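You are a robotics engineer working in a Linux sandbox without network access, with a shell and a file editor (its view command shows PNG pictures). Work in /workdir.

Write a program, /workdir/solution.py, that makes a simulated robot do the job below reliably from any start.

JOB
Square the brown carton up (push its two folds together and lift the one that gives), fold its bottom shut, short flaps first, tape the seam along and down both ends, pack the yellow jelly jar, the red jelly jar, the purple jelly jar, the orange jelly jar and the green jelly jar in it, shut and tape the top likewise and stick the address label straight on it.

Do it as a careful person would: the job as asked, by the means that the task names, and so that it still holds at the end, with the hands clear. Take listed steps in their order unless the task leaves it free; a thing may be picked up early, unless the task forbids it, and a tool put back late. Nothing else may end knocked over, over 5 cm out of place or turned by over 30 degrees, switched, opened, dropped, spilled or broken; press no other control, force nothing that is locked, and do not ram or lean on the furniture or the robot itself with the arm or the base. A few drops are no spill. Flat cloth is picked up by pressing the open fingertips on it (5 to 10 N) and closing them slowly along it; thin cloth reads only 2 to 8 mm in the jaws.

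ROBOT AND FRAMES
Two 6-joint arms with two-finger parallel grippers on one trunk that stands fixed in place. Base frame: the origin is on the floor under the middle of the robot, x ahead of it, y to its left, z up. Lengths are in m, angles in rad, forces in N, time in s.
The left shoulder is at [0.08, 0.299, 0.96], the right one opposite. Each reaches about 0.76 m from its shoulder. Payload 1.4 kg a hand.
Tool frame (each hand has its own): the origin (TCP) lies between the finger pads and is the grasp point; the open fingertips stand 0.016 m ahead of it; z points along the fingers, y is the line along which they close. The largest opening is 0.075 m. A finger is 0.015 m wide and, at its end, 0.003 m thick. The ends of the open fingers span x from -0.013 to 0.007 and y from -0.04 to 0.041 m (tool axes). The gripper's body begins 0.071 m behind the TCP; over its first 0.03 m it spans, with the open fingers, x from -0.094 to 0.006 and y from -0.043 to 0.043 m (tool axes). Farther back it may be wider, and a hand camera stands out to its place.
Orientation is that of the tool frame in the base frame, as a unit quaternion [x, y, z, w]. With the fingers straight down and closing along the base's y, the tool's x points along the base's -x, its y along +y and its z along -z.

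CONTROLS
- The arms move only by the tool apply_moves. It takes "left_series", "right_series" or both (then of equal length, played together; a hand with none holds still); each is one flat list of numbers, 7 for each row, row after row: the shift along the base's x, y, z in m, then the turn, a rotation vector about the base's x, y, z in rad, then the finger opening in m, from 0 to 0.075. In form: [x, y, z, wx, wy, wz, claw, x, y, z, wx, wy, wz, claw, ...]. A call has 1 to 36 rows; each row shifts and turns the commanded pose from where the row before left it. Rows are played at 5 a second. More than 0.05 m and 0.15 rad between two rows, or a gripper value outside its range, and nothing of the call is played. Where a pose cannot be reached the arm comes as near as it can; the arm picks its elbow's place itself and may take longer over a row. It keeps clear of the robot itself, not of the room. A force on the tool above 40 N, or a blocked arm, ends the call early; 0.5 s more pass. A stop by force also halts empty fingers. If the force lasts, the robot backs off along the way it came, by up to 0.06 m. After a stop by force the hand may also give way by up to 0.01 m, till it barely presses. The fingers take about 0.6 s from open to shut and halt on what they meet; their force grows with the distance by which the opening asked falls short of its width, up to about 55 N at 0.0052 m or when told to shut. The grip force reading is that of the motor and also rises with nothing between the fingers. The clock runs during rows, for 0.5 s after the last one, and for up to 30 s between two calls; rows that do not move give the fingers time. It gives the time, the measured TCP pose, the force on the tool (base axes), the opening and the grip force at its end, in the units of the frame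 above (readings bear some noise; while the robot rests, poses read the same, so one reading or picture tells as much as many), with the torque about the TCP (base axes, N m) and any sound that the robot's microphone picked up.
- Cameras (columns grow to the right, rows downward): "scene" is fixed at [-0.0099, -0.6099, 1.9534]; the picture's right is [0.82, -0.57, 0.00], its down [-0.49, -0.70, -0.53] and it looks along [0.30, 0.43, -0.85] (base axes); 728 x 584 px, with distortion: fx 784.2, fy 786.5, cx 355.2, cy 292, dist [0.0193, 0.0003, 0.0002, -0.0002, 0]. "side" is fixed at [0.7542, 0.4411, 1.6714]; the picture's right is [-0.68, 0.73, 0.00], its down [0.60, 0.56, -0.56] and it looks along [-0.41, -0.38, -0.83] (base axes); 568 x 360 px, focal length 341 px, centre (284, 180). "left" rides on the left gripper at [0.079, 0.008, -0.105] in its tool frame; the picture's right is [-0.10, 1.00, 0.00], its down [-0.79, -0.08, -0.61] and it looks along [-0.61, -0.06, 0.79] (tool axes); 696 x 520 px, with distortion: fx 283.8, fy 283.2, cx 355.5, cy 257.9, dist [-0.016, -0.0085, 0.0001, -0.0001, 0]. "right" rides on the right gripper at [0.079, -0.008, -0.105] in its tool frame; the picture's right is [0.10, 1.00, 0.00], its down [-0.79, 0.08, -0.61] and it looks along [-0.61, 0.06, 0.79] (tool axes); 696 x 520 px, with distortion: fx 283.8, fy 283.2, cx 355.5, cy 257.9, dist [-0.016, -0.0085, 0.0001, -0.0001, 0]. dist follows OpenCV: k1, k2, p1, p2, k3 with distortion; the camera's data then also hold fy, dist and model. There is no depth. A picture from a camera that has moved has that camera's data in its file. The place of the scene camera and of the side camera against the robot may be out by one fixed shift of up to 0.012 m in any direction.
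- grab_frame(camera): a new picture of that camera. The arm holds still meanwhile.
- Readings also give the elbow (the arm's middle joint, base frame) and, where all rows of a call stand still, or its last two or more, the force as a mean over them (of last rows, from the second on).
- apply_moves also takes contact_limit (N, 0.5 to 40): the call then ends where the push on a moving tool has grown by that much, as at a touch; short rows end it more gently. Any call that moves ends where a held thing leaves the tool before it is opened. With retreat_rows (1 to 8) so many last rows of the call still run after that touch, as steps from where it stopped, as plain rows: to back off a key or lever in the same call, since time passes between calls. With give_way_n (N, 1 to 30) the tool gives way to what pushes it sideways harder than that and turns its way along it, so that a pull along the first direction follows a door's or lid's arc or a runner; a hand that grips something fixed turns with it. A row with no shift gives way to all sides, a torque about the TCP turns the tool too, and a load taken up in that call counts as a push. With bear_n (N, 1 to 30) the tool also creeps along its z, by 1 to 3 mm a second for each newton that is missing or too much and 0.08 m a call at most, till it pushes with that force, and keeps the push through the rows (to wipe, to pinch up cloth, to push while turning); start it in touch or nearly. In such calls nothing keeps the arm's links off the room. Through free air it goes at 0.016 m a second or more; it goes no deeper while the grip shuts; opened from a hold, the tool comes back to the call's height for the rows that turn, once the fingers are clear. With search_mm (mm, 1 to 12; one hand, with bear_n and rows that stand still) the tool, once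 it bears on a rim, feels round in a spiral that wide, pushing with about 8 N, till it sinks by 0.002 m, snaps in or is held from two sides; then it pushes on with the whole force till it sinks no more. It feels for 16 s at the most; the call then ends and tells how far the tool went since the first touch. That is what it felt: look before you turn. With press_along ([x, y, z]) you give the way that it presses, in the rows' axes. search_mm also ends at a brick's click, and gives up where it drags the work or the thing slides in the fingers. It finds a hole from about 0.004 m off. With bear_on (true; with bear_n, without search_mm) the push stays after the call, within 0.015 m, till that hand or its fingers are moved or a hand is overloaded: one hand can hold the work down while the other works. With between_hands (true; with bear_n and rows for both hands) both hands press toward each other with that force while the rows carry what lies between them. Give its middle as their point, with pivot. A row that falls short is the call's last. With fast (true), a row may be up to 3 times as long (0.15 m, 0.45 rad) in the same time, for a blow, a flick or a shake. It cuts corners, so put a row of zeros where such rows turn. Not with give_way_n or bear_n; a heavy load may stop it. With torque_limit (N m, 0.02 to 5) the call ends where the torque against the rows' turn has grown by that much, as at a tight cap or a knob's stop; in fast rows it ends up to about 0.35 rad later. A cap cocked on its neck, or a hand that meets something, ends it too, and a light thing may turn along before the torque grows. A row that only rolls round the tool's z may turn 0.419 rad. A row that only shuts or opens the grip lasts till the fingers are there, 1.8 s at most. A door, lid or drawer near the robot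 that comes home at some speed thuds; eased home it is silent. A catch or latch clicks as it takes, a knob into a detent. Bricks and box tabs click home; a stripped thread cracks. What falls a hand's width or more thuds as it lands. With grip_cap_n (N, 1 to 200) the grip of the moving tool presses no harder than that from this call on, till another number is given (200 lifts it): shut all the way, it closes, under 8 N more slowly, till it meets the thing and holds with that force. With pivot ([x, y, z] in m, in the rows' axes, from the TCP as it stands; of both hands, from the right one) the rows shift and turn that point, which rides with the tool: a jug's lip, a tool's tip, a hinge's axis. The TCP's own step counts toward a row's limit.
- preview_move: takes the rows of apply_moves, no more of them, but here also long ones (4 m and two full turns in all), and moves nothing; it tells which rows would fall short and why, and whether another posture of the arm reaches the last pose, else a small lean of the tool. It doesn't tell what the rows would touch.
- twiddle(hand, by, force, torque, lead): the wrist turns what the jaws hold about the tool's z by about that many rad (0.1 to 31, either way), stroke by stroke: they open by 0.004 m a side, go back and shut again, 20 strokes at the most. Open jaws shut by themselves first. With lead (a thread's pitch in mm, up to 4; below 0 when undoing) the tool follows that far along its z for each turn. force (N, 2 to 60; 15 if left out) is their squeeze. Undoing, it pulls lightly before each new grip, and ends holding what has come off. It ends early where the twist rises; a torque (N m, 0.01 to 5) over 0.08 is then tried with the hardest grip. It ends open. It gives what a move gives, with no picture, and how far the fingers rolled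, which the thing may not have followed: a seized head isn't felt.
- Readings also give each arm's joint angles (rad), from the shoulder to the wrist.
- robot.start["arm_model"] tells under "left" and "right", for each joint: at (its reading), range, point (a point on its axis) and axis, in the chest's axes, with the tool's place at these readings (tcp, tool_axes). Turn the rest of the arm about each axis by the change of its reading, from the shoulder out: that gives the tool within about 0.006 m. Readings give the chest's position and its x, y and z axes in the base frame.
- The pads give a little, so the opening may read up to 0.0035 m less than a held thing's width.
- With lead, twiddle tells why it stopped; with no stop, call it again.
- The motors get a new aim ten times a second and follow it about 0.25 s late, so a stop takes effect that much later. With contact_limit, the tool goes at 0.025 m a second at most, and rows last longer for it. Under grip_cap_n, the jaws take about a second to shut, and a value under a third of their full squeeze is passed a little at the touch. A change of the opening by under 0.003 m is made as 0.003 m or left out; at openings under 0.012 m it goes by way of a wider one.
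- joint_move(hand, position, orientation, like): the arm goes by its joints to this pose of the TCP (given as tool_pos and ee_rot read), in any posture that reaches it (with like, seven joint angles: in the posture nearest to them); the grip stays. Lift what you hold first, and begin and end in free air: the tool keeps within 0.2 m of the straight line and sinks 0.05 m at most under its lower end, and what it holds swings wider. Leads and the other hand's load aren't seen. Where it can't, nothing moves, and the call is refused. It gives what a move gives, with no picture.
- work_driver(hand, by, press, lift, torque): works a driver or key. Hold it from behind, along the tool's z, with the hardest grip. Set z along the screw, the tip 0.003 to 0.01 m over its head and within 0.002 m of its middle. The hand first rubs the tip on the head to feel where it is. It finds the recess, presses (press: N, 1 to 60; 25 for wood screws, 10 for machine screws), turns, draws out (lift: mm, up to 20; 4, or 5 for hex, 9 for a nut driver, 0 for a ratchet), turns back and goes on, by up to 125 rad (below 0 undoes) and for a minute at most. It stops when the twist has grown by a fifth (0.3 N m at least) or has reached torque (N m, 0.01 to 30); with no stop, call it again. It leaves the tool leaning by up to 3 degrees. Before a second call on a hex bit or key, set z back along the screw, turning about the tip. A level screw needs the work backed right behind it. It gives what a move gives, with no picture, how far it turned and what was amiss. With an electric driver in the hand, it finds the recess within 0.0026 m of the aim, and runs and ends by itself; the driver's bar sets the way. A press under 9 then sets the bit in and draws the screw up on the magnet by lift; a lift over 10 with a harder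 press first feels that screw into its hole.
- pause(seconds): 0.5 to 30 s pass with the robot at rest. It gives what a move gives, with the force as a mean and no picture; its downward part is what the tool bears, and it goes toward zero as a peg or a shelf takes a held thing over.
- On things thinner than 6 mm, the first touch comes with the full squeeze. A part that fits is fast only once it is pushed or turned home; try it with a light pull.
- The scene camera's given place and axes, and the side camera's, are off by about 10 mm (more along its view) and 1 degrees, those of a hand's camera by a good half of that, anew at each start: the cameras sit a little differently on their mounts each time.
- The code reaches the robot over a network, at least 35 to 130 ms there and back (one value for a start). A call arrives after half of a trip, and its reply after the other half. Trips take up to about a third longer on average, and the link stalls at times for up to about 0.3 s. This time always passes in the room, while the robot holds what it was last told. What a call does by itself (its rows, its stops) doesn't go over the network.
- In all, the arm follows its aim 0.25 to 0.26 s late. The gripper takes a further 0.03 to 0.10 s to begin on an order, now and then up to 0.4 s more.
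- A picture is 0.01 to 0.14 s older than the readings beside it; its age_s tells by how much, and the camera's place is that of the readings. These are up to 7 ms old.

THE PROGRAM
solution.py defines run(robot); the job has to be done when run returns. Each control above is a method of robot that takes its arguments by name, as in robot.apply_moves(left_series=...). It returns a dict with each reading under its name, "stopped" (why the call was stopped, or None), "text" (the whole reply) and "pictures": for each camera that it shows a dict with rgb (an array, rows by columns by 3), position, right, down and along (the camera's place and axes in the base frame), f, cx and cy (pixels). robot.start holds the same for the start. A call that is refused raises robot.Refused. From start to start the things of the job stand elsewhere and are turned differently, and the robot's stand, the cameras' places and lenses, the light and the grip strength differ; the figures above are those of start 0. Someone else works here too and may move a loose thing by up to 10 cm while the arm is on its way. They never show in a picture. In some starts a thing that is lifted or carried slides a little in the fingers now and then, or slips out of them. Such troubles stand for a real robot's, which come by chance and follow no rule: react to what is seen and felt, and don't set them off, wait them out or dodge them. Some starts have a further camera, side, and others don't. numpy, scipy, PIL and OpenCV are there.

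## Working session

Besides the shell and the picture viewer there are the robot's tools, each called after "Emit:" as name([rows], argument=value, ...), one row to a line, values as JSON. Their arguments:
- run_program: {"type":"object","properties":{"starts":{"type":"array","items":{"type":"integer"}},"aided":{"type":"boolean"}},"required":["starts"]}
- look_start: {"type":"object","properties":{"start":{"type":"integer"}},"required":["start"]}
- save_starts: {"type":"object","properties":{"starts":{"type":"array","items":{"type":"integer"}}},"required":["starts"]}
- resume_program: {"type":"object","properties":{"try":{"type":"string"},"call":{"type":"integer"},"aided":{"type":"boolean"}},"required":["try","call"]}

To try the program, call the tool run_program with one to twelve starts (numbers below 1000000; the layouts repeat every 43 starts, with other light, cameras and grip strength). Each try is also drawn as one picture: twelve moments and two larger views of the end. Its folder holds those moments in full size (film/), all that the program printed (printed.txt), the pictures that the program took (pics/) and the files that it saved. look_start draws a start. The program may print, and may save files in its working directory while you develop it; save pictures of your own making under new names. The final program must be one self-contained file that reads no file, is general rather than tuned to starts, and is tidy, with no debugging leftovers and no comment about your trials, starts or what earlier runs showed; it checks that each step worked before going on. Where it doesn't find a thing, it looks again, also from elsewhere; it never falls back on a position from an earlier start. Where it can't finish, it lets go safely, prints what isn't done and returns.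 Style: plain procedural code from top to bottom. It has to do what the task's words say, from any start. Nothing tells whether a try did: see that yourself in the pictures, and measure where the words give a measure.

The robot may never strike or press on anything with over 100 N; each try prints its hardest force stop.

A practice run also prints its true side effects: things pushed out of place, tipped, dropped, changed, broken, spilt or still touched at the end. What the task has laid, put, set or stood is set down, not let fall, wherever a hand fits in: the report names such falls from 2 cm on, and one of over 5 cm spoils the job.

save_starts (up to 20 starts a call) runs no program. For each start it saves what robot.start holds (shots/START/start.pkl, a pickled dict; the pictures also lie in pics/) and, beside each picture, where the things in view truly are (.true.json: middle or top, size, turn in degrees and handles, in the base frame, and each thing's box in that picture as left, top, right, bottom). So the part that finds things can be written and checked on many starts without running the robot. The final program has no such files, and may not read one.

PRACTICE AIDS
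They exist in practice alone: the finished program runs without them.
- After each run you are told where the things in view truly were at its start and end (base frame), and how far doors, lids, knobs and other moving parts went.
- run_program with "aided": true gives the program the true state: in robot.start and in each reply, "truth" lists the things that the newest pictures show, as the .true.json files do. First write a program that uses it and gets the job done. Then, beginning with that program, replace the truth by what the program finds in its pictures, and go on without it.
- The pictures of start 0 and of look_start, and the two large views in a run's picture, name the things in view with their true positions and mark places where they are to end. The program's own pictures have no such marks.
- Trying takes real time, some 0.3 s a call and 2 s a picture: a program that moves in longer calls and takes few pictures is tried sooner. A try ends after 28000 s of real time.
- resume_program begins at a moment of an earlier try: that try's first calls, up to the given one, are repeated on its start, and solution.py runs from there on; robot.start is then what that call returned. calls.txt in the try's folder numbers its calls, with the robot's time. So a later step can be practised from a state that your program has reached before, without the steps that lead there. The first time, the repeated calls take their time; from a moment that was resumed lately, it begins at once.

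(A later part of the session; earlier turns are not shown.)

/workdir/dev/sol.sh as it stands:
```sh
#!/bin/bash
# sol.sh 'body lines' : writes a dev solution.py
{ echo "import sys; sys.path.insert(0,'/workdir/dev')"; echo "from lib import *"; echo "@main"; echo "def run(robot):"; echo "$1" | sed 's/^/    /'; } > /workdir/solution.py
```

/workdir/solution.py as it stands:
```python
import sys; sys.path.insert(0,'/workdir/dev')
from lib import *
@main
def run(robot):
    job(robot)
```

```bash
cd /workdir; cat src/j_close.py src/p_job.py
```

```text
# ---------------------------------------------------------------- folding the flaps shut

LEFT_FLAP, RIGHT_FLAP, NEAR_FLAP, FAR_FLAP = range(4)
CREASE_MOMENT, FLAP_REST = (0.31, 0.31, 0.46, 0.46), 50
ACROSS_FLAT, ACROSS_WIDE = pointing(90, 33, 90), pointing(90, 25)
NEAR_CORNER, STRADDLE, ROOF_FORCE, WEDGED = 0.036, vec(-0.0015, -0.028), 16, 87.5
NEAR_TOUCH, LEFT_TOUCH = (0.06, 0.0, pointing(75, 35, 90)), (0.06, HALF_WIDTH - NEAR_CORNER, ACROSS_FLAT)


def at(u, w, z, R, claw=0.0, push=(0, 0, 0)):
    return on(S.box, (u, w, z), R, claw, push)


def on_flap(flap, angle, r, along, R, claw=0.0, press=0.0, off=0.0):
    """Fingertips on the outside of a flap that stands at this angle, r from its crease; of open jaws, the outer one."""
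    out, a, R = (-EX, EX, -EY, EY)[flap], rad(angle), R(angle) if callable(R) else R
    crease = out * HALF_LENGTH - CARD * EZ + along * EY if flap < NEAR_FLAP else out * HALF_WIDTH + along * EX
    face, lies = out * np.cos(a) + EZ * np.sin(a), EZ * np.cos(a) - out * np.sin(a)
    inward = -R[:, 1] * np.sign(R[:, 1] @ out) * claw / 2
    return at(*crease + r * lies + (0.005 + off) * face + inward, R, claw, -press * face)


def loose_angle(flap):
    """The least angle at which the flap may stand; one that is wedged can spring up to where it rests."""
    return min(S.box.flaps[flap], FLAP_REST)


def before_flap(flap, *touch):
    return on_flap(flap, loose_angle(flap), *touch, off=0.025)


def endwise(angle):
    """The right hand's axes on its flap: flatter than the flap's normal, so that the soft wrist gives way toward the flap's edge."""
    return pointing(188, np.interp(angle, (15, 100), (82, 55)))


def set_flap(flap, angle):
    expect(flaps=np.where(np.arange(4) == flap, angle, S.box.flaps))


def braced(hand, path):
    """The hand's path, and one on which the other hand stays and takes up its level push."""
    p, R, claw, push = S.aim[OTHER[hand]]
    if not busy(OTHER[hand]):
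        return {hand: path}
    against = [np.r_[w[3][:2], 0, np.cross(w[0] - p, w[3][:3]) * EZ * holds_flap(OTHER[hand])] for w in path]
    return {hand: path, OTHER[hand]: [(p, R, claw, push * (0, 0, 1, 1, 1, 0) - a) for a in against]}


def fold(hand, flap, *touch, end=90, hold=0, halfway=None):
    """The fingertips follow a flap round its crease; they may then press it down to hold the carton."""
    start = loose_angle(flap)
    moment, ramp = (CREASE_MOMENT[flap], 15) if start < 10 else (0.85 * CREASE_MOMENT[flap], 35)
    move(hand, on_flap(flap, start, *touch, off=0.012), on_flap(flap, start, *touch, off=-0.002), speed=0.06)
    angles = np.linspace(start, end, 9)[1:]
    way = [on_flap(flap, a, *touch, press=moment / touch[0] * np.clip((a - start) / ramp, 0, 1)) for a in angles]
    for k in (0, 2, 4, 6):
        if halfway and k == 4:
            halfway()
        move_both(braced(hand, way[k:k + 2]), speed=0.04)
        if np.linalg.norm(where(hand)[0] - S.aim[hand][0]) > 0.035:
            raise Trouble("a flap did not fold")
        S.bent[flap] = max(S.bent[flap], angles[k + 1])
    if hold:
        push_with(hand, -hold * EZ)
        settle(hand, within=0.004, most=4)
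    note("fold", flap, tip_in(S.box, hand) * 1000, tsum())
    set_flap(flap, end)
    if hold and not -0.006 < tip_in(S.box, hand)[2] < 0.014:
        raise Trouble("a long flap does not lie level under the fingers")


def unfold(hand, flap, *touch):
    """Lets the flap spring up, and stops clear of it."""
    S.trim[hand] = np.zeros(6)
    move(hand, on_flap(flap, FLAP_REST, *touch, off=0.015), speed=0.06)
    set_flap(flap, FLAP_REST)


def square_up():
    """While the right hand holds the far wall, the left one pushes the left flap round till the corners are square."""
    def pusher(skew, off, press):
        a = rad(skew)
        out = vec(-np.sin(a), np.cos(a), 0)
        return on(squared, vec(-HALF_LENGTH - NEAR_CORNER * np.cos(a), HALF_WIDTH - NEAR_CORNER * np.sin(a), 0.058) + off * out, ACROSS_FLAT, 0.0, -press * out)

    skew = S.box.skew
    squared = frame(S.box.middle + S.box.axes @ (HALF_WIDTH * vec(np.cos(rad(skew)), np.sin(rad(skew)) - 1, 0)), S.box.axes)
    travel(LEFT, pusher(skew, 0.04, 0))
    move(LEFT, pusher(skew, 0.006, 0), pusher((skew + 85) / 2, 0.006, 2), pusher(85, 0.006, 2), speed=0.05)
    expect(x=squared.middle[0], y=squared.middle[1], skew=90)


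def pinch_flap(hand, flap, u, r, R, outward=0):
    """Takes a long flap between the jaws, r from its crease, and holds it as it stands or some degrees farther out."""
    def grip(angle, claw):
        side, skew = (1 if flap == FAR_FLAP else -1), rad(S.box.skew)
        crease, bent = vec(u + side * HALF_WIDTH * np.cos(skew), side * (HALF_WIDTH * np.sin(skew) + CARD / 2), 0), rot_x(side * rad(angle))
        return at(*crease + bent @ (r * EZ + R @ TIP), bent @ R, claw)

    for _ in range(3):
        angle = S.box.flaps[flap] - outward
        travel(hand, backed(grip(angle, 0.04), 0.05))
        move(hand, grip(angle, 0.04), speed=0.08)
        settle(hand, within=0.003)
        close(hand)
        if holds_flap(hand):
            return
        let_go_of_flap(hand)
        see_carton(0.01, 4, 3, 6)
    raise Trouble("a flap was missed")


def let_go_of_flap(hand):
    ease(hand)
    move(hand, *[pose(hand, claw=0.02)] * 3)
    shift(hand, -0.07 * S.aim[hand][1][:, 2], speed=0.08)


def hold_far_flap(to_bend):
    """To be bent, the flap is taken by its right end, so flat that the hand rolls past the near flap."""
    by_end = 0.091 if S.box.under < 45 else 0.1, 0.052, pointing(180, 70)
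    if not holds_flap(RIGHT):
        pinch_flap(RIGHT, FAR_FLAP, *(by_end if to_bend else (0.025, FLAP - 0.017, pointing(180, 40))))


def draw_into_place(bent=False):
    """If the standing carton is off the working place, the right hand draws it there by the far flap; of a bent one it lets go."""
    for _ in range(2):
        goal, yaw = working_place(S.box.skew)
        if np.linalg.norm((goal - S.box.middle)[:2]) < 0.014 and abs(yaw - S.box.yaw) < 4.5:
            break
        note("draw")
        hold_far_flap(bent)
        (p, R), Q = where(RIGHT), rot_z(rad(yaw - S.box.yaw))
        move(RIGHT, pose(RIGHT, goal + Q @ (p - S.box.middle * (1, 1, 0)), Q @ R), speed=0.04)
        settle(RIGHT, within=0.003, most=4)
        expect(x=goal[0], y=goal[1], yaw=yaw)
        if bent:
            let_go_of_flap(RIGHT)
        see_carton(0.008, 3, 2, 4)


def bend_left_flap():
    """The right hand holds the far flap meanwhile."""
    fold(LEFT, LEFT_FLAP, *LEFT_TOUCH, end=100)
    unfold(LEFT, LEFT_FLAP, 0.055, 0.02, ACROSS_FLAT)
    shift(LEFT, 0.05 * EZ)
    see_carton(0.008, 3, 2, (8, 3, 3, 3))


def hold_near_flap():
    pinch_flap(LEFT, NEAR_FLAP, -0.05, 0.066, pointing(90, 4, -90), 5)


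def change_holding_hand():
    hold_near_flap()
    let_go_of_flap(RIGHT)
    see_carton(0.005, 2, 2, (5, 3, 3, 3))


def fold_right_flap():
    """The left hand holds the near flap meanwhile. The flap wedges the corners square; the right hand ends keeping it level."""
    touch = 0.062, NEAR_CORNER - HALF_WIDTH, endwise
    travel(RIGHT, before_flap(RIGHT_FLAP, *touch))
    fold(RIGHT, RIGHT_FLAP, *touch, end=100)
    middle = S.box.middle + S.box.axes[:, 0] * HALF_WIDTH * (np.cos(rad(WEDGED)) - np.cos(rad(S.box.skew)))
    expect(x=middle[0], y=middle[1], skew=WEDGED)
    touch = 0.04, 0.005, pointing(188, 68)
    unfold(RIGHT, RIGHT_FLAP, *touch)
    fold(RIGHT, RIGHT_FLAP, *touch, end=88)
    push_with(RIGHT, -5.5 * EZ)
    settle(RIGHT, within=0.002, most=3, in_depth=True)
    note("kept", tip_in(S.box, RIGHT) * 1000, force(RIGHT), terr(S.box), tsum())


def straddling():
    """The left hand with one short flap under each finger."""
    return at(*STRADDLE, -0.003, ACROSS_WIDE, WIDE, (0, 0, -4.2))


def straddle_short_flaps():
    """The left hand folds its flap and slides on, in small steps so as not to slip off it, till it holds the right one too."""
    def short():
        return STRADDLE[0] - tip_in(S.box, LEFT)[0]

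    let_go_of_flap(LEFT)
    touch = 0.065, STRADDLE[1], rot_y(-rad(10)) @ ACROSS_WIDE, WIDE
    travel(LEFT, before_flap(LEFT_FLAP, *touch))
    see_carton(0.005, 2, 1, (6, 4, 2, 2))
    fold(LEFT, LEFT_FLAP, *touch, end=92)
    lead = 0
    for _ in range(8):
        move(LEFT, *[at(STRADDLE[0] + lead, STRADDLE[1], 0.005, touch[2], WIDE, (0, 0, -3.2))] * 2, speed=0.02)
        if short() < 0.0012:
            see_carton(0.006, 2, 0, 2)
            if short() < 0.0025:
                break
        lead += min(0.7 * short(), 0.003)
    note("slid", tip_in(S.box, LEFT) * 1000, lead * 1000, tip_in(S.box, RIGHT) * 1000, terr(S.box), tsum())
    move(LEFT, straddling(), speed=0.02)
    ease(RIGHT)
    move(RIGHT, at(0.11, 0, 0.02, pointing(188, 68)), at(0.15, 0.02, 0.06, pointing(180, 68), 0.04), speed=0.07)
    expect(flaps=[96, 96, *S.box.flaps[2:]])
    see_carton(0.005, 2, 0, 2)
    note("straddle", tip_in(S.box, LEFT) * 1000, terr(S.box), tsum())
    if abs(short()) > 0.007:
        raise Trouble("the fingers do not hold both short flaps")


def press_short_flaps():
    """They lie under the bent far flap already; the left hand comes down on them from above."""
    travel(LEFT, at(*STRADDLE - (0, 0.02), 0.06, ACROSS_WIDE, WIDE))
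    move(LEFT, at(*STRADDLE, 0.02, ACROSS_WIDE, WIDE), speed=0.04)
    settle(LEFT)
    move(LEFT, straddling(), speed=0.02)
    expect(flaps=[96, 96, *S.box.flaps[2:]])


def turn_far_flap(angle):
    """The right hand, which grips the far flap, bends it about its crease."""
    (p, R), crease, u = where(RIGHT), S.box.middle + HALF_WIDTH * S.box.axes[:, 1], S.box.axes[:, 0]
    push, by = S.aim[RIGHT][3] * (1, 1, 0, 0, 0, 1) + np.r_[-2 * EZ, 0.35 * u], angle - S.box.flaps[FAR_FLAP]
    for a in np.linspace(0, rad(by), 2 + int(abs(by) / 22))[1:]:
        move(RIGHT, (crease + turn(u * a) @ (p - crease), turn(u * a) @ R, 0.0, push), speed=0.04)
        S.bent[FAR_FLAP] = max(S.bent[FAR_FLAP], angle - by + np.degrees(a))
        note("far", miss(RIGHT)[:3] * 1000, round(opening(RIGHT) * 1000, 1))
        if not holds_flap(RIGHT) or np.linalg.norm(miss(RIGHT)[:3]) > 0.012:
            raise Trouble("the far flap is jammed")
    set_flap(FAR_FLAP, angle)


def fold_near_flap(halfway=None):
    travel(LEFT, before_flap(NEAR_FLAP, *NEAR_TOUCH))
    fold(LEFT, NEAR_FLAP, *NEAR_TOUCH, hold=15, halfway=halfway)


def bend_long_flaps():
    """The far flap keeps the short ones down till the near one is over them, and then makes way for it."""
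    hold_far_flap(True)
    move(LEFT, straddling(), speed=0.02)
    turn_far_flap(47 if S.bent[FAR_FLAP] and S.attempt % 2 else 56)
    ease(LEFT)
    move(LEFT, *[at(*STRADDLE - (0, w), z, ACROSS_WIDE, WIDE) for w, z in ((0, 0.01), (0.02, 0.05), (0.04, 0.1))], speed=0.06)
    fold_near_flap(lambda: turn_far_flap(42))
    let_go_of_flap(RIGHT)
    expect(flaps=[90, 90, 90, 27])
    see_carton(0.005, 2, 0, (0, 0, 3, 6))


def shut_far_flap():
    touch = 0.058, 0.07, pointing(205, 50)
    travel(RIGHT, before_flap(FAR_FLAP, *touch))
    fold(RIGHT, FAR_FLAP, *touch, hold=14)


def shut_near_flap():
    """The left hand ends holding both long flaps down near the left end, and the right one lets go."""
    touch = 0.056, -0.065, pointing(90, 8, -90), 0.036
    travel(LEFT, before_flap(NEAR_FLAP, *touch))
    see_carton(0.005, 2, 0, (0, 0, 6, 3))
    fold(LEFT, NEAR_FLAP, *touch, hold=ROOF_FORCE)
    if busy(RIGHT):
        ease(RIGHT)
        shift(RIGHT, S.box.axes @ (0.04, 0.02, 0.06), speed=0.06)
    see_carton(0.005, 2)


# ---------------------------------------------------------------- after a trouble

def back_off(hand):
    """Takes the hand off the work; it lets go of all but a thing that it carries."""
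    if S.grip[hand] and not (holds_gun(hand) or holds_jar(hand) or S.grip[hand].name == LABEL):
        S.things[S.grip[hand].name] = S.taken_from[S.grip[hand].name]
        unhold(hand)
    ease(hand)
    if not S.grip[hand] and holds(hand, -1, 1):
        move(hand, *[pose(hand, claw=opening(hand) + 0.015)] * 3)
    p, R = where(hand)
    inside = S.box and S.box.stance == STANDING and (abs(tip_in(S.box, hand)[:2]) < (HALF_LENGTH, HALF_WIDTH)).all()
    if inside or S.grip[hand]:
        shift(hand, max(0.08, S.box.middle[2] + 0.13 - p[2]) * EZ, speed=0.08)
    else:
        shift(hand, 0.06 * unit(EZ - 2 * R[:, 2]), speed=0.08)


def put_back(hand):
    if S.grip[hand].name == GUN:
        put_gun_back()
    elif S.grip[hand].name in JARS:
        stand_jar(hand, S.taken_from[S.grip[hand].name].p)


def withdraw():
    """Empties the hands and takes them out of the way, as far as that can be done."""
    for hand in HANDS:
        with suppress(Trouble):
            back_off(hand)
    for hand in sorted(HANDS, key=lambda h: bool(S.grip[h])):
        with suppress(Trouble):
            if S.grip[hand]:
                put_back(hand)
            rest(hand)


def short_flaps_covered():
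    return S.box.flaps[NEAR_FLAP] > 15 or S.box.flaps[FAR_FLAP] > 22


def see_carton_anew():
    """Bent flaps that no tape holds have sprung half way up, but the short ones may be wedged, or lie under the long ones."""
    loose = S.box.stance == STANDING and not S.tape_holds
    if loose:
        expect(flaps=S.bent * (0.7, 0.7, 0.5, 0.5))
    see_carton(0.015, 6, 8 * (S.box.skew > 10), vec(14, 14, 10, 10) * loose)
    if loose and short_flaps_covered():
        expect(flaps=[86, 86, *S.box.flaps[2:]])
        see_carton(0.005, 2, 2, (0, 0, 4, 4))


def persist(step, *arguments):
    """Does a step; after a trouble it takes the hands away, looks at the carton again and tries anew."""
    for S.attempt in range(7):
        try:
            if S.attempt and S.box:
                see_carton_anew()
            return step(*arguments)
        except (Trouble, ValueError) as trouble:
            print(f"{step.__name__.replace('_', ' ')}: {trouble}")
            withdraw()
    raise Trouble("a step failed again and again")


# ---------------------------------------------------------------- the job

def square_carton():
    if S.box.skew < 25:
        clear_the_way()
        open_up()
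    if S.box.stance == LYING:
        stand_up()


def fold_short_flaps():
    hold_far_flap(False)
    if S.box.skew < 80:
        square_up()
    else:
        travel(LEFT, before_flap(LEFT_FLAP, *LEFT_TOUCH))
        see_carton(0.005, 2)
    bend_left_flap()
    draw_into_place()
    change_holding_hand()
    fold_right_flap()
    straddle_short_flaps()


def fold_shut():
    """Goes on from wherever the flaps stand."""
    if not S.tape_holds:
        covered = short_flaps_covered()
        draw_into_place(covered)
        if not covered:
            fold_short_flaps()
        elif S.box.flaps[NEAR_FLAP] < 15:
            press_short_flaps()
        if S.box.flaps[NEAR_FLAP] < 35:
            bend_long_flaps()
        else:
            fold_near_flap()
        shut_far_flap()
        unfold(LEFT, NEAR_FLAP, *NEAR_TOUCH)
    shut_near_flap()


def shut_and_tape():
    if RIGHT in S.untaped:
        put_gun_back()
        fold_shut()
        tape_right_half()
        S.untaped.remove(RIGHT)
        lift_off(LEFT)
        rest(LEFT)
    if LEFT in S.untaped:
        tape_left_half()
        S.untaped.remove(LEFT)
        rest(RIGHT)
    put_gun_back()
    rest(RIGHT)
    expect(flaps=[90] * 4)
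    see_carton(0.005, 2, 2)
    S.untaped = {hand for hand in HANDS if tape_missing(hand)}
    if S.untaped:
        raise Trouble("the tape does not cover the seam")


def turn_over():
    if S.box.under < 45:
        push_away()
        tip_over()
    if S.box.stance == LYING:
        stand_up()
        let_go_of_flap(RIGHT)
    if S.box.under < 45:
        raise Trouble("the carton is still upside down")
    S.untaped, S.tape_holds, S.bent = set(HANDS), False, np.zeros(4)
    expect(flaps=[0] * 4, skew=90)
    rest(RIGHT)


def stick_label():
    if not (S.grip[LEFT] or S.label_on):
        push_away()
        push_to_the_left()
        turn_for_label()
        take_label()
    if not S.label_on:
        lay_label()
    wipe_label()


STEPS = [("finding the things", survey), ("squaring the carton up", square_carton), ("shutting and taping the bottom", shut_and_tape),
         ("turning the carton over", turn_over), *[(f"packing the {name} jar", pack_jar, name) for name in JARS],
         ("shutting and taping the top", shut_and_tape), ("sticking the label on", stick_label)]


def run(robot):
    begin(robot)
    for done, (title, *step) in enumerate(STEPS):
        note("STEP", done, title)
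        try:
            persist(*step)
        except Trouble:
            print("Not done: " + ", ".join(title for title, *_ in STEPS[done:]))
            return
    print("The carton is packed, taped and labelled.")
```

```bash
cd /workdir; dev/sol.sh "job(robot)"; time python3 dev/dry.py 2>&1 | tail -20; cat dev/lib.py
```

```text
end 0 889
travel.l[r0.04 ] travel.r[r0.04 ] together.l[r0.11 ] together.r[r0.04 R-0 ] stand_up.r[r0.10 ] fold.r[r0.04 ] close.l[O-17 B-15] let_go_of_flap.r[r0.11 ] let_go_of_flap.l[r0.10 ] close.r[r0.12 O-17 B-15] turn_far_flap.r[r0.04 ] roll.r[O-5 ] roll.l[O-5 ] lift_off.l[r0.14 ] hand_over.r[O-17 ] hand_over.l[O-17 ] set_down.r[B-14] take_jar.l[r0.13 ] pack_jar.l[r0.04 ] set_down.l[B-14] take_jar.r[r0.04 ] pack_jar.r[r0.04 ] take_label.l[B-3]
# dev harness: production parts + logging, resume, cached calibration
import inspect,glob,os,json,pickle,sys,hashlib,time
for _f in sorted(glob.glob('/workdir/src/*.py')): exec(compile(open(_f).read(),_f,'exec'))
from PIL import Image
np.set_printoptions(precision=3,suppress=True,linewidth=200)
L,R_=LEFT,RIGHT
class D: n=0; hist={}; tag=''; quiet=False
def log(*a):
    with open('log.txt','a') as f: print(*a,file=f)
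def truth(name): return [t for t in S.reply.get('truth',[]) if t['name']==name]
def t2m(p): return S.t2m[0]@vec(*p)+S.t2m[1]
def tsum():
    o={''.join(w[0] for w in t['name'].split()[2:4]):t['now'] for t in S.reply.get('truth',[]) if 'now' in t}
    return ' '.join(f'{k}{v:.0f}' for k,v in sorted(o.items()) if k not in('bw','lw') and (abs(v)>2 or k=='rw'))
def cerr(b):
    "model minus truth: middle (mm, carton axes), yaw, skew, true tilt"
    t=truth('brown carton')
    if not t or not hasattr(S,'t2m') or 'centre' not in t[0]: return None
    c=t2m(t[0]['centre']); k=min((6,9),key=lambda k:np.linalg.norm(b.boxes[k][0]-c))
    w={x['name'].split()[2]:x['now'] for x in S.reply['truth'] if x['name'].endswith(' wall')}
    sk=w.get('right',w.get('left',180-w.get('back',180-b.skew))); sk=sk if k==6 and (b.skew-90)*(sk-90)>-50 or b.skew<60 else 180-sk if b.under>45 else sk
    dy=(b.yaw-t[0]['yaw']-np.degrees(rotvec(S.t2m[0])[2])+90)%180-90; A=rot_z(-rad(dy))@b.axes
    mid=c+(1 if k==6 else -1)*A@vec(HALF_WIDTH*np.cos(rad(sk)),HALF_WIDTH*np.sin(rad(sk))+CARD/2,0)+A[:,2]*WALL/2
    return np.r_[(b.middle-mid)@b.axes*1000,dy,b.skew-sk,t[0]['tilt']]
def terr(b):
    e=cerr(b)
    return '' if e is None else f"err{e[:3].round().astype(int)} y{e[3]:.1f} s{e[4]:.0f} t{e[5]:.0f}".replace('[ ','[')
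def herr(name,p,R):
    "model minus truth (mm, thing axes)"
    if not hasattr(S,'t2m'): return ''
    f=lambda x:str((x*1000).round().astype(int)).replace('[ ','[')
    if name==GUN:
        t=truth('red tape gun')
        if not t or 'handles' not in t[0]: return ''
        a,b=(vec(-.1383,.0499,0)-(t2m(t[0]['centre'])-p)@R),(vec(-.232,.033,0)-(t2m(t[0]['handles'][0])-p)@R)
        return 'h'+f(b)+'r'+f(b+(a-b)*2.5)
    t=truth('address label' if name==LABEL else 'jelly jar'); c=p+R@vec(0,0,0.0325*(name!=LABEL))
    return f(min(((c-t2m(x['centre']))@R for x in t if 'centre' in x),key=np.linalg.norm,default=0*EZ))
def snap():
    D.hist[D.n]=pickle.dumps({k:v for k,v in vars(S).items() if k not in('robot','reply','views','points','doubt')})
    with open('hist.pkl','ab') as f: pickle.dump((D.n,D.hist[D.n]),f)
_call,_play,_look=call,play,look
def call(name,**a):
    if name=='grab_frame' and S.swaying: call('pause',seconds=0.5)
    snap(); r=_call(name,**a); D.n+=1
    if r.get('stopped'): log(f'#{D.n}',name,str(r['stopped'])[:150])
    if name=='grab_frame':
        p=r['pictures'][a['camera']]; os.makedirs('my',exist_ok=True); Image.fromarray(p['rgb']).save(f"my/{D.n:03d}_{a['camera']}.jpg",quality=93,subsampling=0)
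    return r
def show(hs,tag=''):
    r=S.reply; out=f"#{D.n} [{r['time_s']:.0f}] {tag} "
    for h in hs:
        p,R=where(h); c,Rc=S.aim[h][:2]
        out+=f"{h[0].upper()}{p} e{((p-c)*1000).round().astype(int)} r{np.degrees(np.linalg.norm(rotvec(R@Rc.T))):.0f} F{np.round(force(h)).astype(int)} o{opening(h)*1000:.0f} g{r[h+'_gripper_force']:.0f} "
    if r['stopped']: out+=' STOP '+str(r['stopped'])[:80]
    for k in r:
        if 'reach' in k or 'leant' in k or 'sound' in k or 'hear' in k: out+=f' {k[:60] if 'leant' in k else k[:24]}:{str(r[k])[:90]}'
    log(' '.join(out.split()).replace('[ ','['))
def caller(): return [f.function for f in inspect.stack(0)[2:] if f.function not in('move','move_both','push_with','shift','steer','<listcomp>')][0][:12]
def play(rows):
    try: _play(rows)
    finally:
        pickle.dump((D.n,S.command,{k:v for k,v in S.reply.items() if k!='pictures'},caller()),open('replies.pkl','ab'))
        if not D.quiet or S.reply['stopped'] or any('reach' in k or 'leant' in k for k in S.reply): show(rows,caller())
def note(*a): log(f'{D.n}:',' '.join(' '.join(str(x.round(1) if isinstance(x,np.ndarray) and abs(x).max()>1 else x) for x in a).split()).replace('np.float64',''))
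def look(hand,picture=None):
    v=_look(hand,picture)
    v['file']=os.path.abspath(f'my/{D.n:03d}_{hand}')
    if picture is None: pickle.dump({k:x for k,x in v.items() if k not in('rgb','smooth','free')},open(f"my/{D.n:03d}_{hand}.pkl",'wb'))
    return v
grab=look
def revive(V):
    S.held=getattr(S,'held',{h:balls() for h in HANDS})
    for i,v in enumerate(V):
        v['smooth']=cv2.GaussianBlur(v['rgb'].astype(np.float32),(0,0),0.7); v.setdefault('claw',0.075)
        if 'other arm' in v: v['arms']=v['other arm']
        if 'arms' not in v:
            o=V[i^1] if len(V)==20 else None; v['arms']=arm_balls(o['hand'],o['joints']+S.errors[o['hand']][:6],0.075) if o else balls()
        v['free']=free_pixels(v)
    return V
def lean(V): return [{k:x for k,x in v.items() if k not in('smooth','free')} for v in V]
_follow=follow_carton
def follow_carton(views,box,*spread):
    t0=time.time(); b,sc=_follow(views,box,*spread)
    pickle.dump(([v['file'] for v in views],box,spread,b,S.reply.get('truth',[]),getattr(S,'t2m',None)),open(f'my/{D.n:03d}_track.pkl','wb'))
    note(f'see {sc:.2f} ({b.middle[0]:.3f},{b.middle[1]:.3f}) t{(b.table-S.table)*1000:.0f} y{b.yaw:.0f} s{b.skew:.0f}',b.flaps.round().astype(int),'|',terr(b),tsum())
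    return b,sc
_calibrate=calibrate
def calibrate():
    f=S.cache
    if os.path.exists(f) and type(S.robot).__name__=='Fake':
        e,_,_,V=pickle.load(open(f,'rb')); S.errors.update(e); S.aim={h:(*where(h),WIDE,NO_PUSH) for h in HANDS}; return revive(V)
    return _calibrate()
def init(robot,src=None,n=None):
    begin(robot); D.n=0; D.hist={}; D.quiet=True
    if src:
        src=glob.glob(f'/workdir/runs/{src}*')[0]; f=open(src+'/hist.pkl','rb')
        try:
            while 1: k,v=pickle.load(f); D.hist[k]=v
        except EOFError: pass
        with open('hist.pkl','wb') as g:
            for k in D.hist:
                if k<n: pickle.dump((k,D.hist[k]),g)
        vars(S).update(pickle.loads(D.hist[n])); S.trim={h:v.copy() for h,v in S.trim.items()}; D.n=n; S.grip=getattr(S,'grip',{h:None for h in HANDS}); return
    fresh(robot); survey()
def fresh(robot):
    key=hashlib.md5(repr([robot.start['left_tool_pos'],robot.start['right_tool_pos'],robot.start['pictures']['left']['f']]).encode()).hexdigest()[:8]
    S.cache=f'/workdir/cache/{key}.pkl'; log(os.getcwd(),key)
_survey=survey
def survey():
    T0=S.robot.start.get('truth',[]); n0=note; sc=[]; globals()['note']=lambda *a:sc.append(a[1])
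    try: _survey()
    finally: globals()['note']=n0; note('survey',*sc,np.degrees(S.errors[LEFT][:6]).round().astype(int),np.degrees(S.errors[RIGHT][:6]).round().astype(int))
    P=np.array([t['centre'] for t in T0 if t['name'] in('jelly jar','address label') and 'centre' in t])
    if len(P)>2:
        M=np.array([t.p+EZ*0.032*(n!=LABEL) for n,t in S.things.items() if n!=GUN]); Q=M[cdist(P,M).argmin(1)]
        a,b=P-P.mean(0),Q-Q.mean(0); A=rot_z(np.arctan2(np.cross(a,b)[:,2].sum(),(a*b)[:,:2].sum())); S.t2m=(A,Q.mean(0)-A@P.mean(0)); note('t2m resid',(np.linalg.norm(P@A.T+S.t2m[1]-Q,axis=1)*1000).round())
STEPS[0]=(STEPS[0][0],survey)
def print(*a,**k):
    import builtins,traceback
    if not k and sys._getframe(1).f_code.co_filename.startswith('/workdir/src'):
        e=sys.exc_info(); log(f'{D.n}: TROUBLE' if e[1] else f'{D.n}:',*a,' < '.join(f'{f.name}:{f.lineno}' for f in traceback.extract_tb(e[2])[::-1]) if e[1] else '')
    builtins.print(*a,**k)
def job(robot,first=0,last=99):
    if first==0: begin(robot); D.n=0; D.hist={}; D.quiet=True; fresh(robot)
    for k,(title,*step) in list(enumerate(STEPS))[first:last]: note('STEP',k,title,round(S.reply['time_s']),round(time.time()-T00)); persist(*step)
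    note('ALL DONE')
T00=time.time()
def tip(p,R,off=(0,0,0.016)): return np.array(p)-R@np.array(off)
T=0.7345
def main(f):
    def run(robot):
        try: f(robot)
        except BaseException:
            import traceback; e=sys.exc_info(); log('FAIL',repr(e[1])[:300],' < '.join(f'{f.name}:{f.lineno}' for f in traceback.extract_tb(e[2])[::-1]))
        finally: snap(); log('end',D.n,round(S.reply['time_s']))
    return run
def why(hand,ws,boxes=(),others=balls()):
    "per waypoint: reserve(joint) and least gaps in mm (ball index)"
    o=[]
    for w in ws:
        q,st=motor_angles(hand,*w[:2]); m=np.minimum(q-JOINT_LOW,JOINT_HIGH-q); g=pose_balls(hand,w); s=f'r{reserve(hand,*w[:2]):.2f}j{m.argmin() if m.min()<8*st else "S"}'
        for n,a in (('T',([slab(S.table)],balls())),('R',(ROBOT_BOXES,balls())),('B',(boxes,balls())),('O',([],others))):
            d=gaps(g,*a)
            if d.min()<0.02: k=(d/np.minimum(0.4*g[:,3],0.01)).argmin(); s+=f' {n}{d[k]*1000:.0f}#{k}'
        o.append(s)
    return ' | '.join(o)
real	0m30.028s
user	0m29.541s
sys	0m1.082s
```

```bash
cd /workdir; cat src/k_carry.py src/l_tape.py src/m_turn.py
```

```text
# ---------------------------------------------------------------- carrying things

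GUN_NOSE = balls((-0.035, 0.02, 0, 0.028), (0, 0, 0.015, 0.013), (0, 0, -0.015, 0.013), (-0.005, 0.045, 0, 0.026))
GUN_BALLS = np.vstack([GUN_NOSE, balls(*[(x, 0.0335, 0, 0.017) for x in (-0.275, -0.25, -0.225, -0.2, -0.175)]),
                       np.c_[circle(ROLL, 0.028, 6)[0], [0.028] * 6]])
BODIES = {GUN: (GUN_BALLS, 3.7, vec(-0.114, 0.044, 0)), LABEL: (balls(), 0.0, 0 * EZ),
          **{name: (balls((0, 0, 0.024, 0.025), (0, 0, 0.042, 0.025)), 1.2, 0.03 * EZ) for name in JARS}}


def hold(hand, name, p, R):
    """Notes how a thing lies in the hand."""
    place, axes = where(hand)
    S.grip[hand] = grip = SimpleNamespace(name=name, p=(p - place) @ axes, R=axes.T @ R)
    shape, weight, middle = BODIES[name]
    S.held[hand], S.load[hand] = placed(shape, grip.p, grip.R), (weight, grip.p + grip.R @ middle)
    S.things.pop(name, None)


def unhold(hand):
    S.grip[hand], S.held[hand], S.load[hand] = None, balls(), NO_LOAD


def held_pose(hand):
    p, R = where(hand)
    return p + R @ S.grip[hand].p, R @ S.grip[hand].R


def bring(hand, p, R, push=0 * EZ):
    """The waypoint that puts the held thing at this pose, where it pushes with its origin."""
    axes = R @ S.grip[hand].R.T
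    place = p - axes @ S.grip[hand].p
    return place, axes, S.aim[hand][2], np.r_[push, np.cross(p - place - axes @ TIP, push)]


def called(name):
    return name + " jar" * (name in JARS)


def seek(name):
    found = find_thing(look_around(), name)
    if not found:
        raise Trouble(f"the {called(name)} is not to be seen")
    S.things[name] = found


def see_thing(name, hand):
    """Looks at a thing from close by; tells if it is where it was thought to be."""
    old = S.things.pop(name)
    found = find_thing([look(hand), look(SCENE)], name, old)
    if not found:
        seek(name)
        return False
    S.things[name] = found
    note("thing", name, herr(name, found.p, found.R))
    return np.linalg.norm(found.p - old.p) + 0.15 * np.linalg.norm(rotvec(found.R @ old.R.T)) < 0.015


def approach(hand, name, grip_on, back):
    """Brings the open hand before a thing, which may have been moved meanwhile, and gives the pose for gripping it."""
    if name not in S.things:
        seek(name)
    for _ in range(4):
        travel(hand, backed(grip_on(S.things[name]), back))
        if see_thing(name, hand):
            S.taken_from[name], goal = S.things[name], grip_on(S.things[name])
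            if np.linalg.norm(rotvec(goal[1] @ S.aim[hand][1].T)) > 0.25:
                travel(hand, backed(goal, back))
            return goal
    raise Trouble(f"the {called(name)} does not keep its place")


def close(hand):
    move(hand, *[pose(hand, claw=0.0)] * 3)


def set_down(hand, p, R, claw):
    """Lowers the held thing till it stands, and opens the hand."""
    move(hand, bring(hand, p + 0.012 * EZ, R), speed=0.08)
    settle(hand, within=0.002, most=4)
    move(hand, bring(hand, p - 0.002 * EZ, R), speed=0.03)
    note("down", miss(hand)[:3] * 1000, force(hand), herr(S.grip[hand].name, *held_pose(hand)))
    S.things[S.grip[hand].name] = thing(S.grip[hand].name, p, R)
    unhold(hand)
    move(hand, *[S.aim[hand]] * 2, *[pose(hand, claw=claw)] * 3)


# ---------------------------------------------------------------- taping

GUN_GRIPS = {RIGHT: (vec(-0.196, 0.0335, 0.003), pointing(0, 30)), LEFT: (vec(-0.239, 0.0335, 0.005), tool_axes(rot_y(rad(10)) @ EZ, EX))}
HANDOVER_AXES = rot_z(rad(46)) @ rot_y(rad(20)) @ rot_x(rad(89))
HANDOVER = vec(0.32, 0.14, 1.182) - HANDOVER_AXES @ (-0.22, 0.0335, 0), HANDOVER_AXES
ROLLER, LEG, TAPE_FORCE, DROOP = 0.012, 0.042, 5.5, 1.0
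TOP, HOLDING_FORCE, STEADYING = CARD + ROLLER, 11, pointing(180, 40)
END, LEAN = {RIGHT: 1.0, LEFT: -1.0}, {RIGHT: 28, LEFT: 23}
END_VIEW = {RIGHT: (0.13, 0.01, 0.07, pointing(185, 30)), LEFT: (-0.14, 0.02, 0.06, pointing(60, 35))}


def gun_grip(hand, p, R, claw):
    return p + R @ GUN_GRIPS[hand][0], R @ GUN_GRIPS[hand][1], claw, NO_PUSH


def holds_gun(hand):
    return holds(hand, 0.015, 0.03)


def check_gun(hand):
    if not holds_gun(hand):
        raise Trouble(f"the {hand} hand has no hold of the tape gun")


def hold_gun(hand, p, R, droop=0.0):
    """The pads turn the handle flush with them; held level, the gun then droops between them."""
    place, axes = where(hand)
    gripped = (place - p) @ R * (1, 0, 1) + HANDLE[0] * EY
    R = turn(np.cross(R[:, 1], axes[:, 1] * np.sign(R[:, 1] @ axes[:, 1]))) @ R @ rot_y(rad(droop))
    hold(hand, GUN, place - R @ gripped, R)


def see_gun(hand):
    """Learns from the other cameras' last pictures how the gun has settled in the hand."""
    def settled(x):
        Q = R @ rot_y(rad(x[0])) @ R.T
        return place + Q @ (p - place) + R @ x[1:], Q @ R

    (p, R), place, S.held[hand] = held_pose(hand), where(hand)[0], balls()
    views = [look(view["hand"], view) for view in S.views if view["hand"] != hand]
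    fits = [fit_edges(views, lambda x: thing_outline(GUN, *settled(x)), [a, 0, 0, 0], [3, 0.004, 0.002, 0.002]) for a in range(-9, 10, 3)]
    x, score = max(fits, key=lambda fit: fit[1] - 0.0003 * fit[0][0] ** 2)
    note("gun", round(score, 2), x * (1, 1000, 1000, 1000), herr(GUN, p, R), herr(GUN, *settled(x)))
    hold(hand, GUN, *settled(x * (score > 0.45)))


def take_gun():
    goal = approach(RIGHT, GUN, lambda gun: gun_grip(RIGHT, gun.p, gun.R, 0.055), 0.06)
    gun = S.things[GUN]
    move(RIGHT, backed(goal, 0.04), goal, speed=0.06)
    settle(RIGHT)
    close(RIGHT)
    check_gun(RIGHT)
    hold_gun(RIGHT, gun.p, gun.R, DROOP)
    S.gun_place = S.gun_place or gun
    move(RIGHT, bring(RIGHT, gun.p + 0.02 * EZ, gun.R), bring(RIGHT, gun.p + 0.09 * EZ, gun.R), speed=0.1)
    check_gun(RIGHT)


def put_gun_back():
    if S.grip[LEFT]:
        hand_over(LEFT)
        rest(LEFT)
    if not S.grip[RIGHT]:
        return
    p, R = S.gun_place.p, S.gun_place.R
    hold_gun(RIGHT, *held_pose(RIGHT), 2 * DROOP)
    travel(RIGHT, bring(RIGHT, p + 0.07 * EZ, R))
    set_down(RIGHT, p, R, 0.05)
    move(RIGHT, backed(S.aim[RIGHT], 0.07), speed=0.1)


def hand_over(giver):
    taker, (p, R) = OTHER[giver], HANDOVER
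    travel(giver, bring(giver, p - 0.015 * EZ, R))
    move(giver, bring(giver, p, R))
    check_gun(giver)
    travel(taker, backed(gun_grip(taker, p, R, 0.06), 0.07))
    move(taker, gun_grip(taker, *held_pose(giver), 0.06), speed=0.08)
    settle(taker)
    close(taker)
    check_gun(taker)
    hold_gun(taker, *held_pose(giver))
    unhold(giver)
    let_go = pose(giver, claw=0.06)
    move_both({taker: [S.aim[taker]] * 6 + [pose(taker, S.aim[taker][0] + 0.012 * EZ)],
               giver: [S.aim[giver]] * 2 + [let_go] * 3 + [backed(let_go, 0.08)]}, speed=0.1)
    check_gun(taker)


def gun_on_seam(hand, along, z, w=0.0, lean=0):
    """The roller on the seam, at this distance from the middle toward the hand's end; the handle leans back by lean more than usual."""
    out, a = END[hand] * EX, rad(LEAN[hand] + lean)
    ahead = -(out * np.sin(a) + EZ * np.cos(a))
    axes = np.column_stack([ahead, np.cross(np.cross(out, EZ), ahead), np.cross(out, EZ)])
    return S.box.middle + S.box.axes @ (along * out + (0, w, z)), S.box.axes @ axes


def roller(hand, along, z, w=0.0, push=(0, 0), lean=0):
    return bring(hand, *gun_on_seam(hand, along, z, w, lean), S.box.axes @ (push[0] * END[hand], 0, push[1]))


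def roll(hand, *path, speed=0.04):
    """Rolls while the other hand keeps the carton from sliding."""
    move_both(braced(hand, path), speed)
    check_gun(hand)
    note("roll", ((held_pose(hand)[0] - S.box.middle) @ S.box.axes * 1000).round(), herr(GUN, *held_pose(hand)), terr(S.box), S.reply.get("heard", ""))


def tape_end_wall(hand):
    """Lays tape up the end wall; tells the roller's place across the seam at which tape was heard coming off, or None."""
    wall = HALF_LENGTH + CARD + ROLLER
    for w in (0, -0.007, 0.007):
        move(hand, roller(hand, wall + 0.012, -LEG, w), speed=0.06)
        settle(hand, within=0.001, most=4)
        S.heard = ""
        roll(hand, roller(hand, wall - 0.006, -LEG, w), speed=0.03)
        roll(hand, *[roller(hand, wall, z, w, (-TAPE_FORCE, 0)) for z in (-LEG, -LEG + 0.012)], speed=0.02)
        if "rip" in S.heard:
            roll(hand, *[roller(hand, wall, z, w, (-f, 0)) for z, f in ((-0.014, TAPE_FORCE), (-0.006, 3), (-0.003, 0))], speed=0.025)
            return w
        roll(hand, roller(hand, wall + 0.012, -LEG + 0.012, w))
    return None


def run_along(hand, w, *places):
    """Presses tape on the seam up to each of the places, steering against the roller's drift."""
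    for along in places:
        p, R = S.aim[hand][:2]
        drift = np.clip((held_pose(hand)[0] - p - R @ S.grip[hand].p) @ S.box.axes[:, 1], -0.015, 0.015)
        roll(hand, roller(hand, along, TOP - 0.003, w - 0.7 * drift, (0, -TAPE_FORCE), 3), speed=0.03)


def lay_strip(hand, stop, make_way=None):
    """Up the end wall, over the edge and along the seam to stop, where lifting the gun back cuts the tape; tells if it was laid in one piece."""
    w = tape_end_wall(hand)
    if w is None:
        return False
    roll(hand, *[roller(hand, *place, w) for place in ((0.128, 0.012), (0.116, 0.029), (0.094, 0.029))], speed=0.05)
    settle(hand, most=3)
    roll(hand, roller(hand, 0.094, TOP - 0.008, w), speed=0.05)
    run_along(hand, w / 2, 0.094, 0.076)
    if make_way:
        make_way()
    torn, S.heard = "snap" in S.heard, ""
    run_along(hand, w / 2, *np.linspace(0.076, stop, 4)[1:])
    laid, torn = "rip" in S.heard, torn or "snap" in S.heard
    S.tape_holds |= laid
    roll(hand, roller(hand, stop, TOP - 0.003, w / 2, (0, -2), 12), roller(hand, stop, TOP + 0.015, w / 2, lean=16), speed=0.03)
    roll(hand, roller(hand, stop + 0.02, 0.06, lean=14), roller(hand, stop + 0.05, 0.12, lean=12), speed=0.08)
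    return laid and not torn


def hover(hand):
    travel(hand, roller(hand, 0.16, 0.0))
    move(hand, roller(hand, 0.15, -LEG), speed=0.1)


def steady(u):
    """The right hand's open fingertips, on both sides of the seam, keep the carton in place."""
    move(RIGHT, at(u, 0, 0.014, STEADYING, 0.04), at(u, 0, 0.001, STEADYING, 0.04), speed=0.06)
    push_with(RIGHT, -HOLDING_FORCE * EZ)


def lift_off(hand, by=0.06):
    ease(hand)
    shift(hand, by * EZ, speed=0.08)


def push_carton(hand, place, inward, R, claw, middle, yaw):
    """The fingertips push the shut carton at a place on a wall, and keep to it on the way to the new pose."""
    def pusher(share, off, up=0.0, press=0):
        base = frame(*blend(start, (middle, rot_z(rad(yaw))), share))
        return on(base, place - (0.004 + off) * inward + up * EZ, R, claw, press * inward)

    start = S.box.middle, S.box.axes
    travel(hand, pusher(0, 0.02, 0.04))
    move(hand, pusher(0, 0.012), pusher(0, 0), *[pusher(share, 0, 0, 2) for share in np.linspace(0.15, 1, 6)], speed=0.04)
    move(hand, pusher(1, 0.015), pusher(1, 0.02, 0.08), speed=0.08)
    expect(x=middle[0], y=middle[1], yaw=yaw)
    rest(hand)
    see_carton(0.012, 6)


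def push_back(hand, place, inward, R, slack):
    """Pushes the carton straight toward the working place if it lies more than slack short of it."""
    way = S.box.axes @ inward
    short = (WORKING_PLACES[0][:2] - S.box.middle[:2]) @ way[:2]
    if short > slack and S.box.stance == STANDING and S.box.yaw > -135:
        note("back", hand, short)
        push_carton(hand, place, inward, R, 0.06, S.box.middle + (short - 0.01) * way, S.box.yaw)


def push_away():
    push_back(LEFT, vec(0, -HALF_WIDTH - CARD, -0.055), EY, pointing(90, 40), 0.025)


def push_to_the_left():
    push_back(RIGHT, vec(HALF_LENGTH + CARD, 0, -0.04), -EX, STEADYING, 0.04)


def make_room():
    """Pushes the carton to the right if the feeder leaves the gun no room at its left end."""
    for _ in range(2):
        if room_for(placed(GUN_NOSE, *gun_on_seam(LEFT, 0.15, -LEG))) < 0.01 and S.box.middle[1] > -0.05:
            note("room")
            rest(RIGHT)
            push_carton(LEFT, vec(-HALF_LENGTH - CARD, -0.055, -0.018), EX, ACROSS_FLAT, 0.0, S.box.middle + (0.005, -0.055, 0), S.box.yaw)


def tape_right_half():
    """The left hand holds the flaps down meanwhile."""
    take_gun()
    for _ in range(2):
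        hover(RIGHT)
        see_carton(0.003, 1)
        see_gun(RIGHT)
        if lay_strip(RIGHT, 0.012):
            return
    raise Trouble("the tape was not laid in one piece")


def tape_left_half():
    """The left hand lays a strip from its end till it overlaps the first one; the right hand keeps the carton in place."""
    def make_way():
        lift_off(RIGHT, 0.014)
        steady(0.088)

    if not S.grip[LEFT]:
        make_room()
        if not S.grip[RIGHT]:
            take_gun()
        hand_over(RIGHT)
    for _ in range(2):
        hover(LEFT)
        travel(RIGHT, at(0.025, 0, 0.05, STEADYING, 0.04))
        see_carton(0.005, 2)
        see_gun(LEFT)
        steady(0.025)
        whole = lay_strip(LEFT, -0.048, make_way)
        lift_off(RIGHT)
        if whole:
            return
    raise Trouble("the tape was not laid in one piece")


def look_from(hand, u, w, z, R):
    travel(hand, at(u, w, z, R, WIDE))
    view = look(hand)
    rest(hand)
    return view


def tape_missing(hand):
    """Whether a place on this hand's half of the seam, or on its end wall, has neither more colour nor more gloss than the card beside it."""
    places = [(u, CARD + 0.001) for u in np.arange(0, 0.101, 0.02)] + [(HALF_LENGTH + CARD + 0.002, -z) for z in (0.012, 0.03)]
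    slant = 1 / np.tan(rad(S.box.skew))
    points = np.array([[(END[hand] * u + slant * w, w, z) for w in (-0.045, -0.01, 0.01, 0.045)] for u, z in places]) @ S.box.axes.T + S.box.middle
    most = np.full(len(places), np.nan)
    for view in [look_from(hand, *END_VIEW[hand]), *S.views]:
        pixels, shown = project(view, points)
        shown &= ~hidden(points.reshape(-1, 3), view["place"], S.box.boxes).reshape(shown.shape)
        colours = sample(view["smooth"], pixels) + 1
        vivid, bright = (x[:, 1:3].mean(1) - x[:, ::3].mean(1) for x in (1 - colours.min(2) / colours.max(2), np.log(colours.max(2))))
        clear = shown.all(1) & (np.linalg.norm(pixels[:, 0] - pixels[:, 3], axis=1) > 25)
        most = np.fmax(most, np.where(clear, abs(vivid) + bright.clip(0), np.nan))
    note("tape", hand, (most * 100).round())
    return (most < 0.06).any()


# ---------------------------------------------------------------- turning the carton over

SQUEEZE, PIVOT = 7, vec(0, -0.04, -0.005)


def squeezing(centre, yaw, pitch=0.0, gap=0.0, press=0.0):
    """Both hands' fingertips on the end walls of a carton that is placed like this, near the wall that is to come on top."""
    waypoints = {}
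    for hand, lean, aslant, spin in ((LEFT, 60 + pitch / 8, 34, 30), (RIGHT, 42 + pitch / 3, 40, 300)):
        out, along = END[hand] * EX, vec(0, np.sin(rad(lean)), -np.cos(rad(lean)))
        R = tool_axes(along * np.cos(rad(aslant)) - out * np.sin(rad(aslant)), -out) @ rot_z(rad(spin))
        base = frame(centre, rot_z(rad(yaw)) @ rot_x(-rad(pitch)))
        waypoints[hand] = on(base, out * (HALF_LENGTH + CARD + 0.003 + gap) + PIVOT, R, 0.0, -press * out)
    return waypoints


def tip_over():
    """Lifts the carton between both hands and lays it down with its open end toward the robot; its own weight turns it that way too."""
    def tipped(pitch, share, height):
        depth = (WALL / 2 + FLAP) * np.cos(rad(pitch)) + (HALF_WIDTH + CARD) * np.sin(rad(pitch))
        place = vec(*(centre + share * (goal - centre))[:2], S.table + depth + height)
        return squeezing(place, yaw + share * (-90 - yaw), pitch, 0, SQUEEZE)

    for hand, waypoint in squeezing(body(S.box) + 0.03 * EZ, S.box.yaw, 0, 0.04).items():
        travel(hand, waypoint)
    see_carton(0.005, 2)
    centre, yaw = body(S.box), S.box.yaw
    together(squeezing(centre, yaw, 0, 0.02), speed=0.1)
    settle(*HANDS)
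    together(squeezing(centre, yaw), *[squeezing(centre, yaw, 0, 0, SQUEEZE)] * 2, speed=0.04)
    goal = vec(0.435, 0, S.table + HALF_WIDTH + CARD)
    together(tipped(0, 0, 0.008), tipped(15, 0.2, 0.012), tipped(30, 0.5, 0.012), tipped(45, 0.8, 0.012), tipped(60, 1, 0.012),
             tipped(75, 1, 0.012), tipped(90, 1, 0.01), tipped(90, 1, -0.002), speed=0.05)
    together(*[squeezing(goal + up * EZ, -90, 90, gap) for up, gap in ((0, 0), (0, 0.02), (0.05, 0.04))], speed=0.05)
    S.box = carton(goal[0] - WALL / 2, goal[1], S.table, -90, 90, [0] * 4, LYING, 90)
    rest(*HANDS)
    see_carton(0.012, 6)
```

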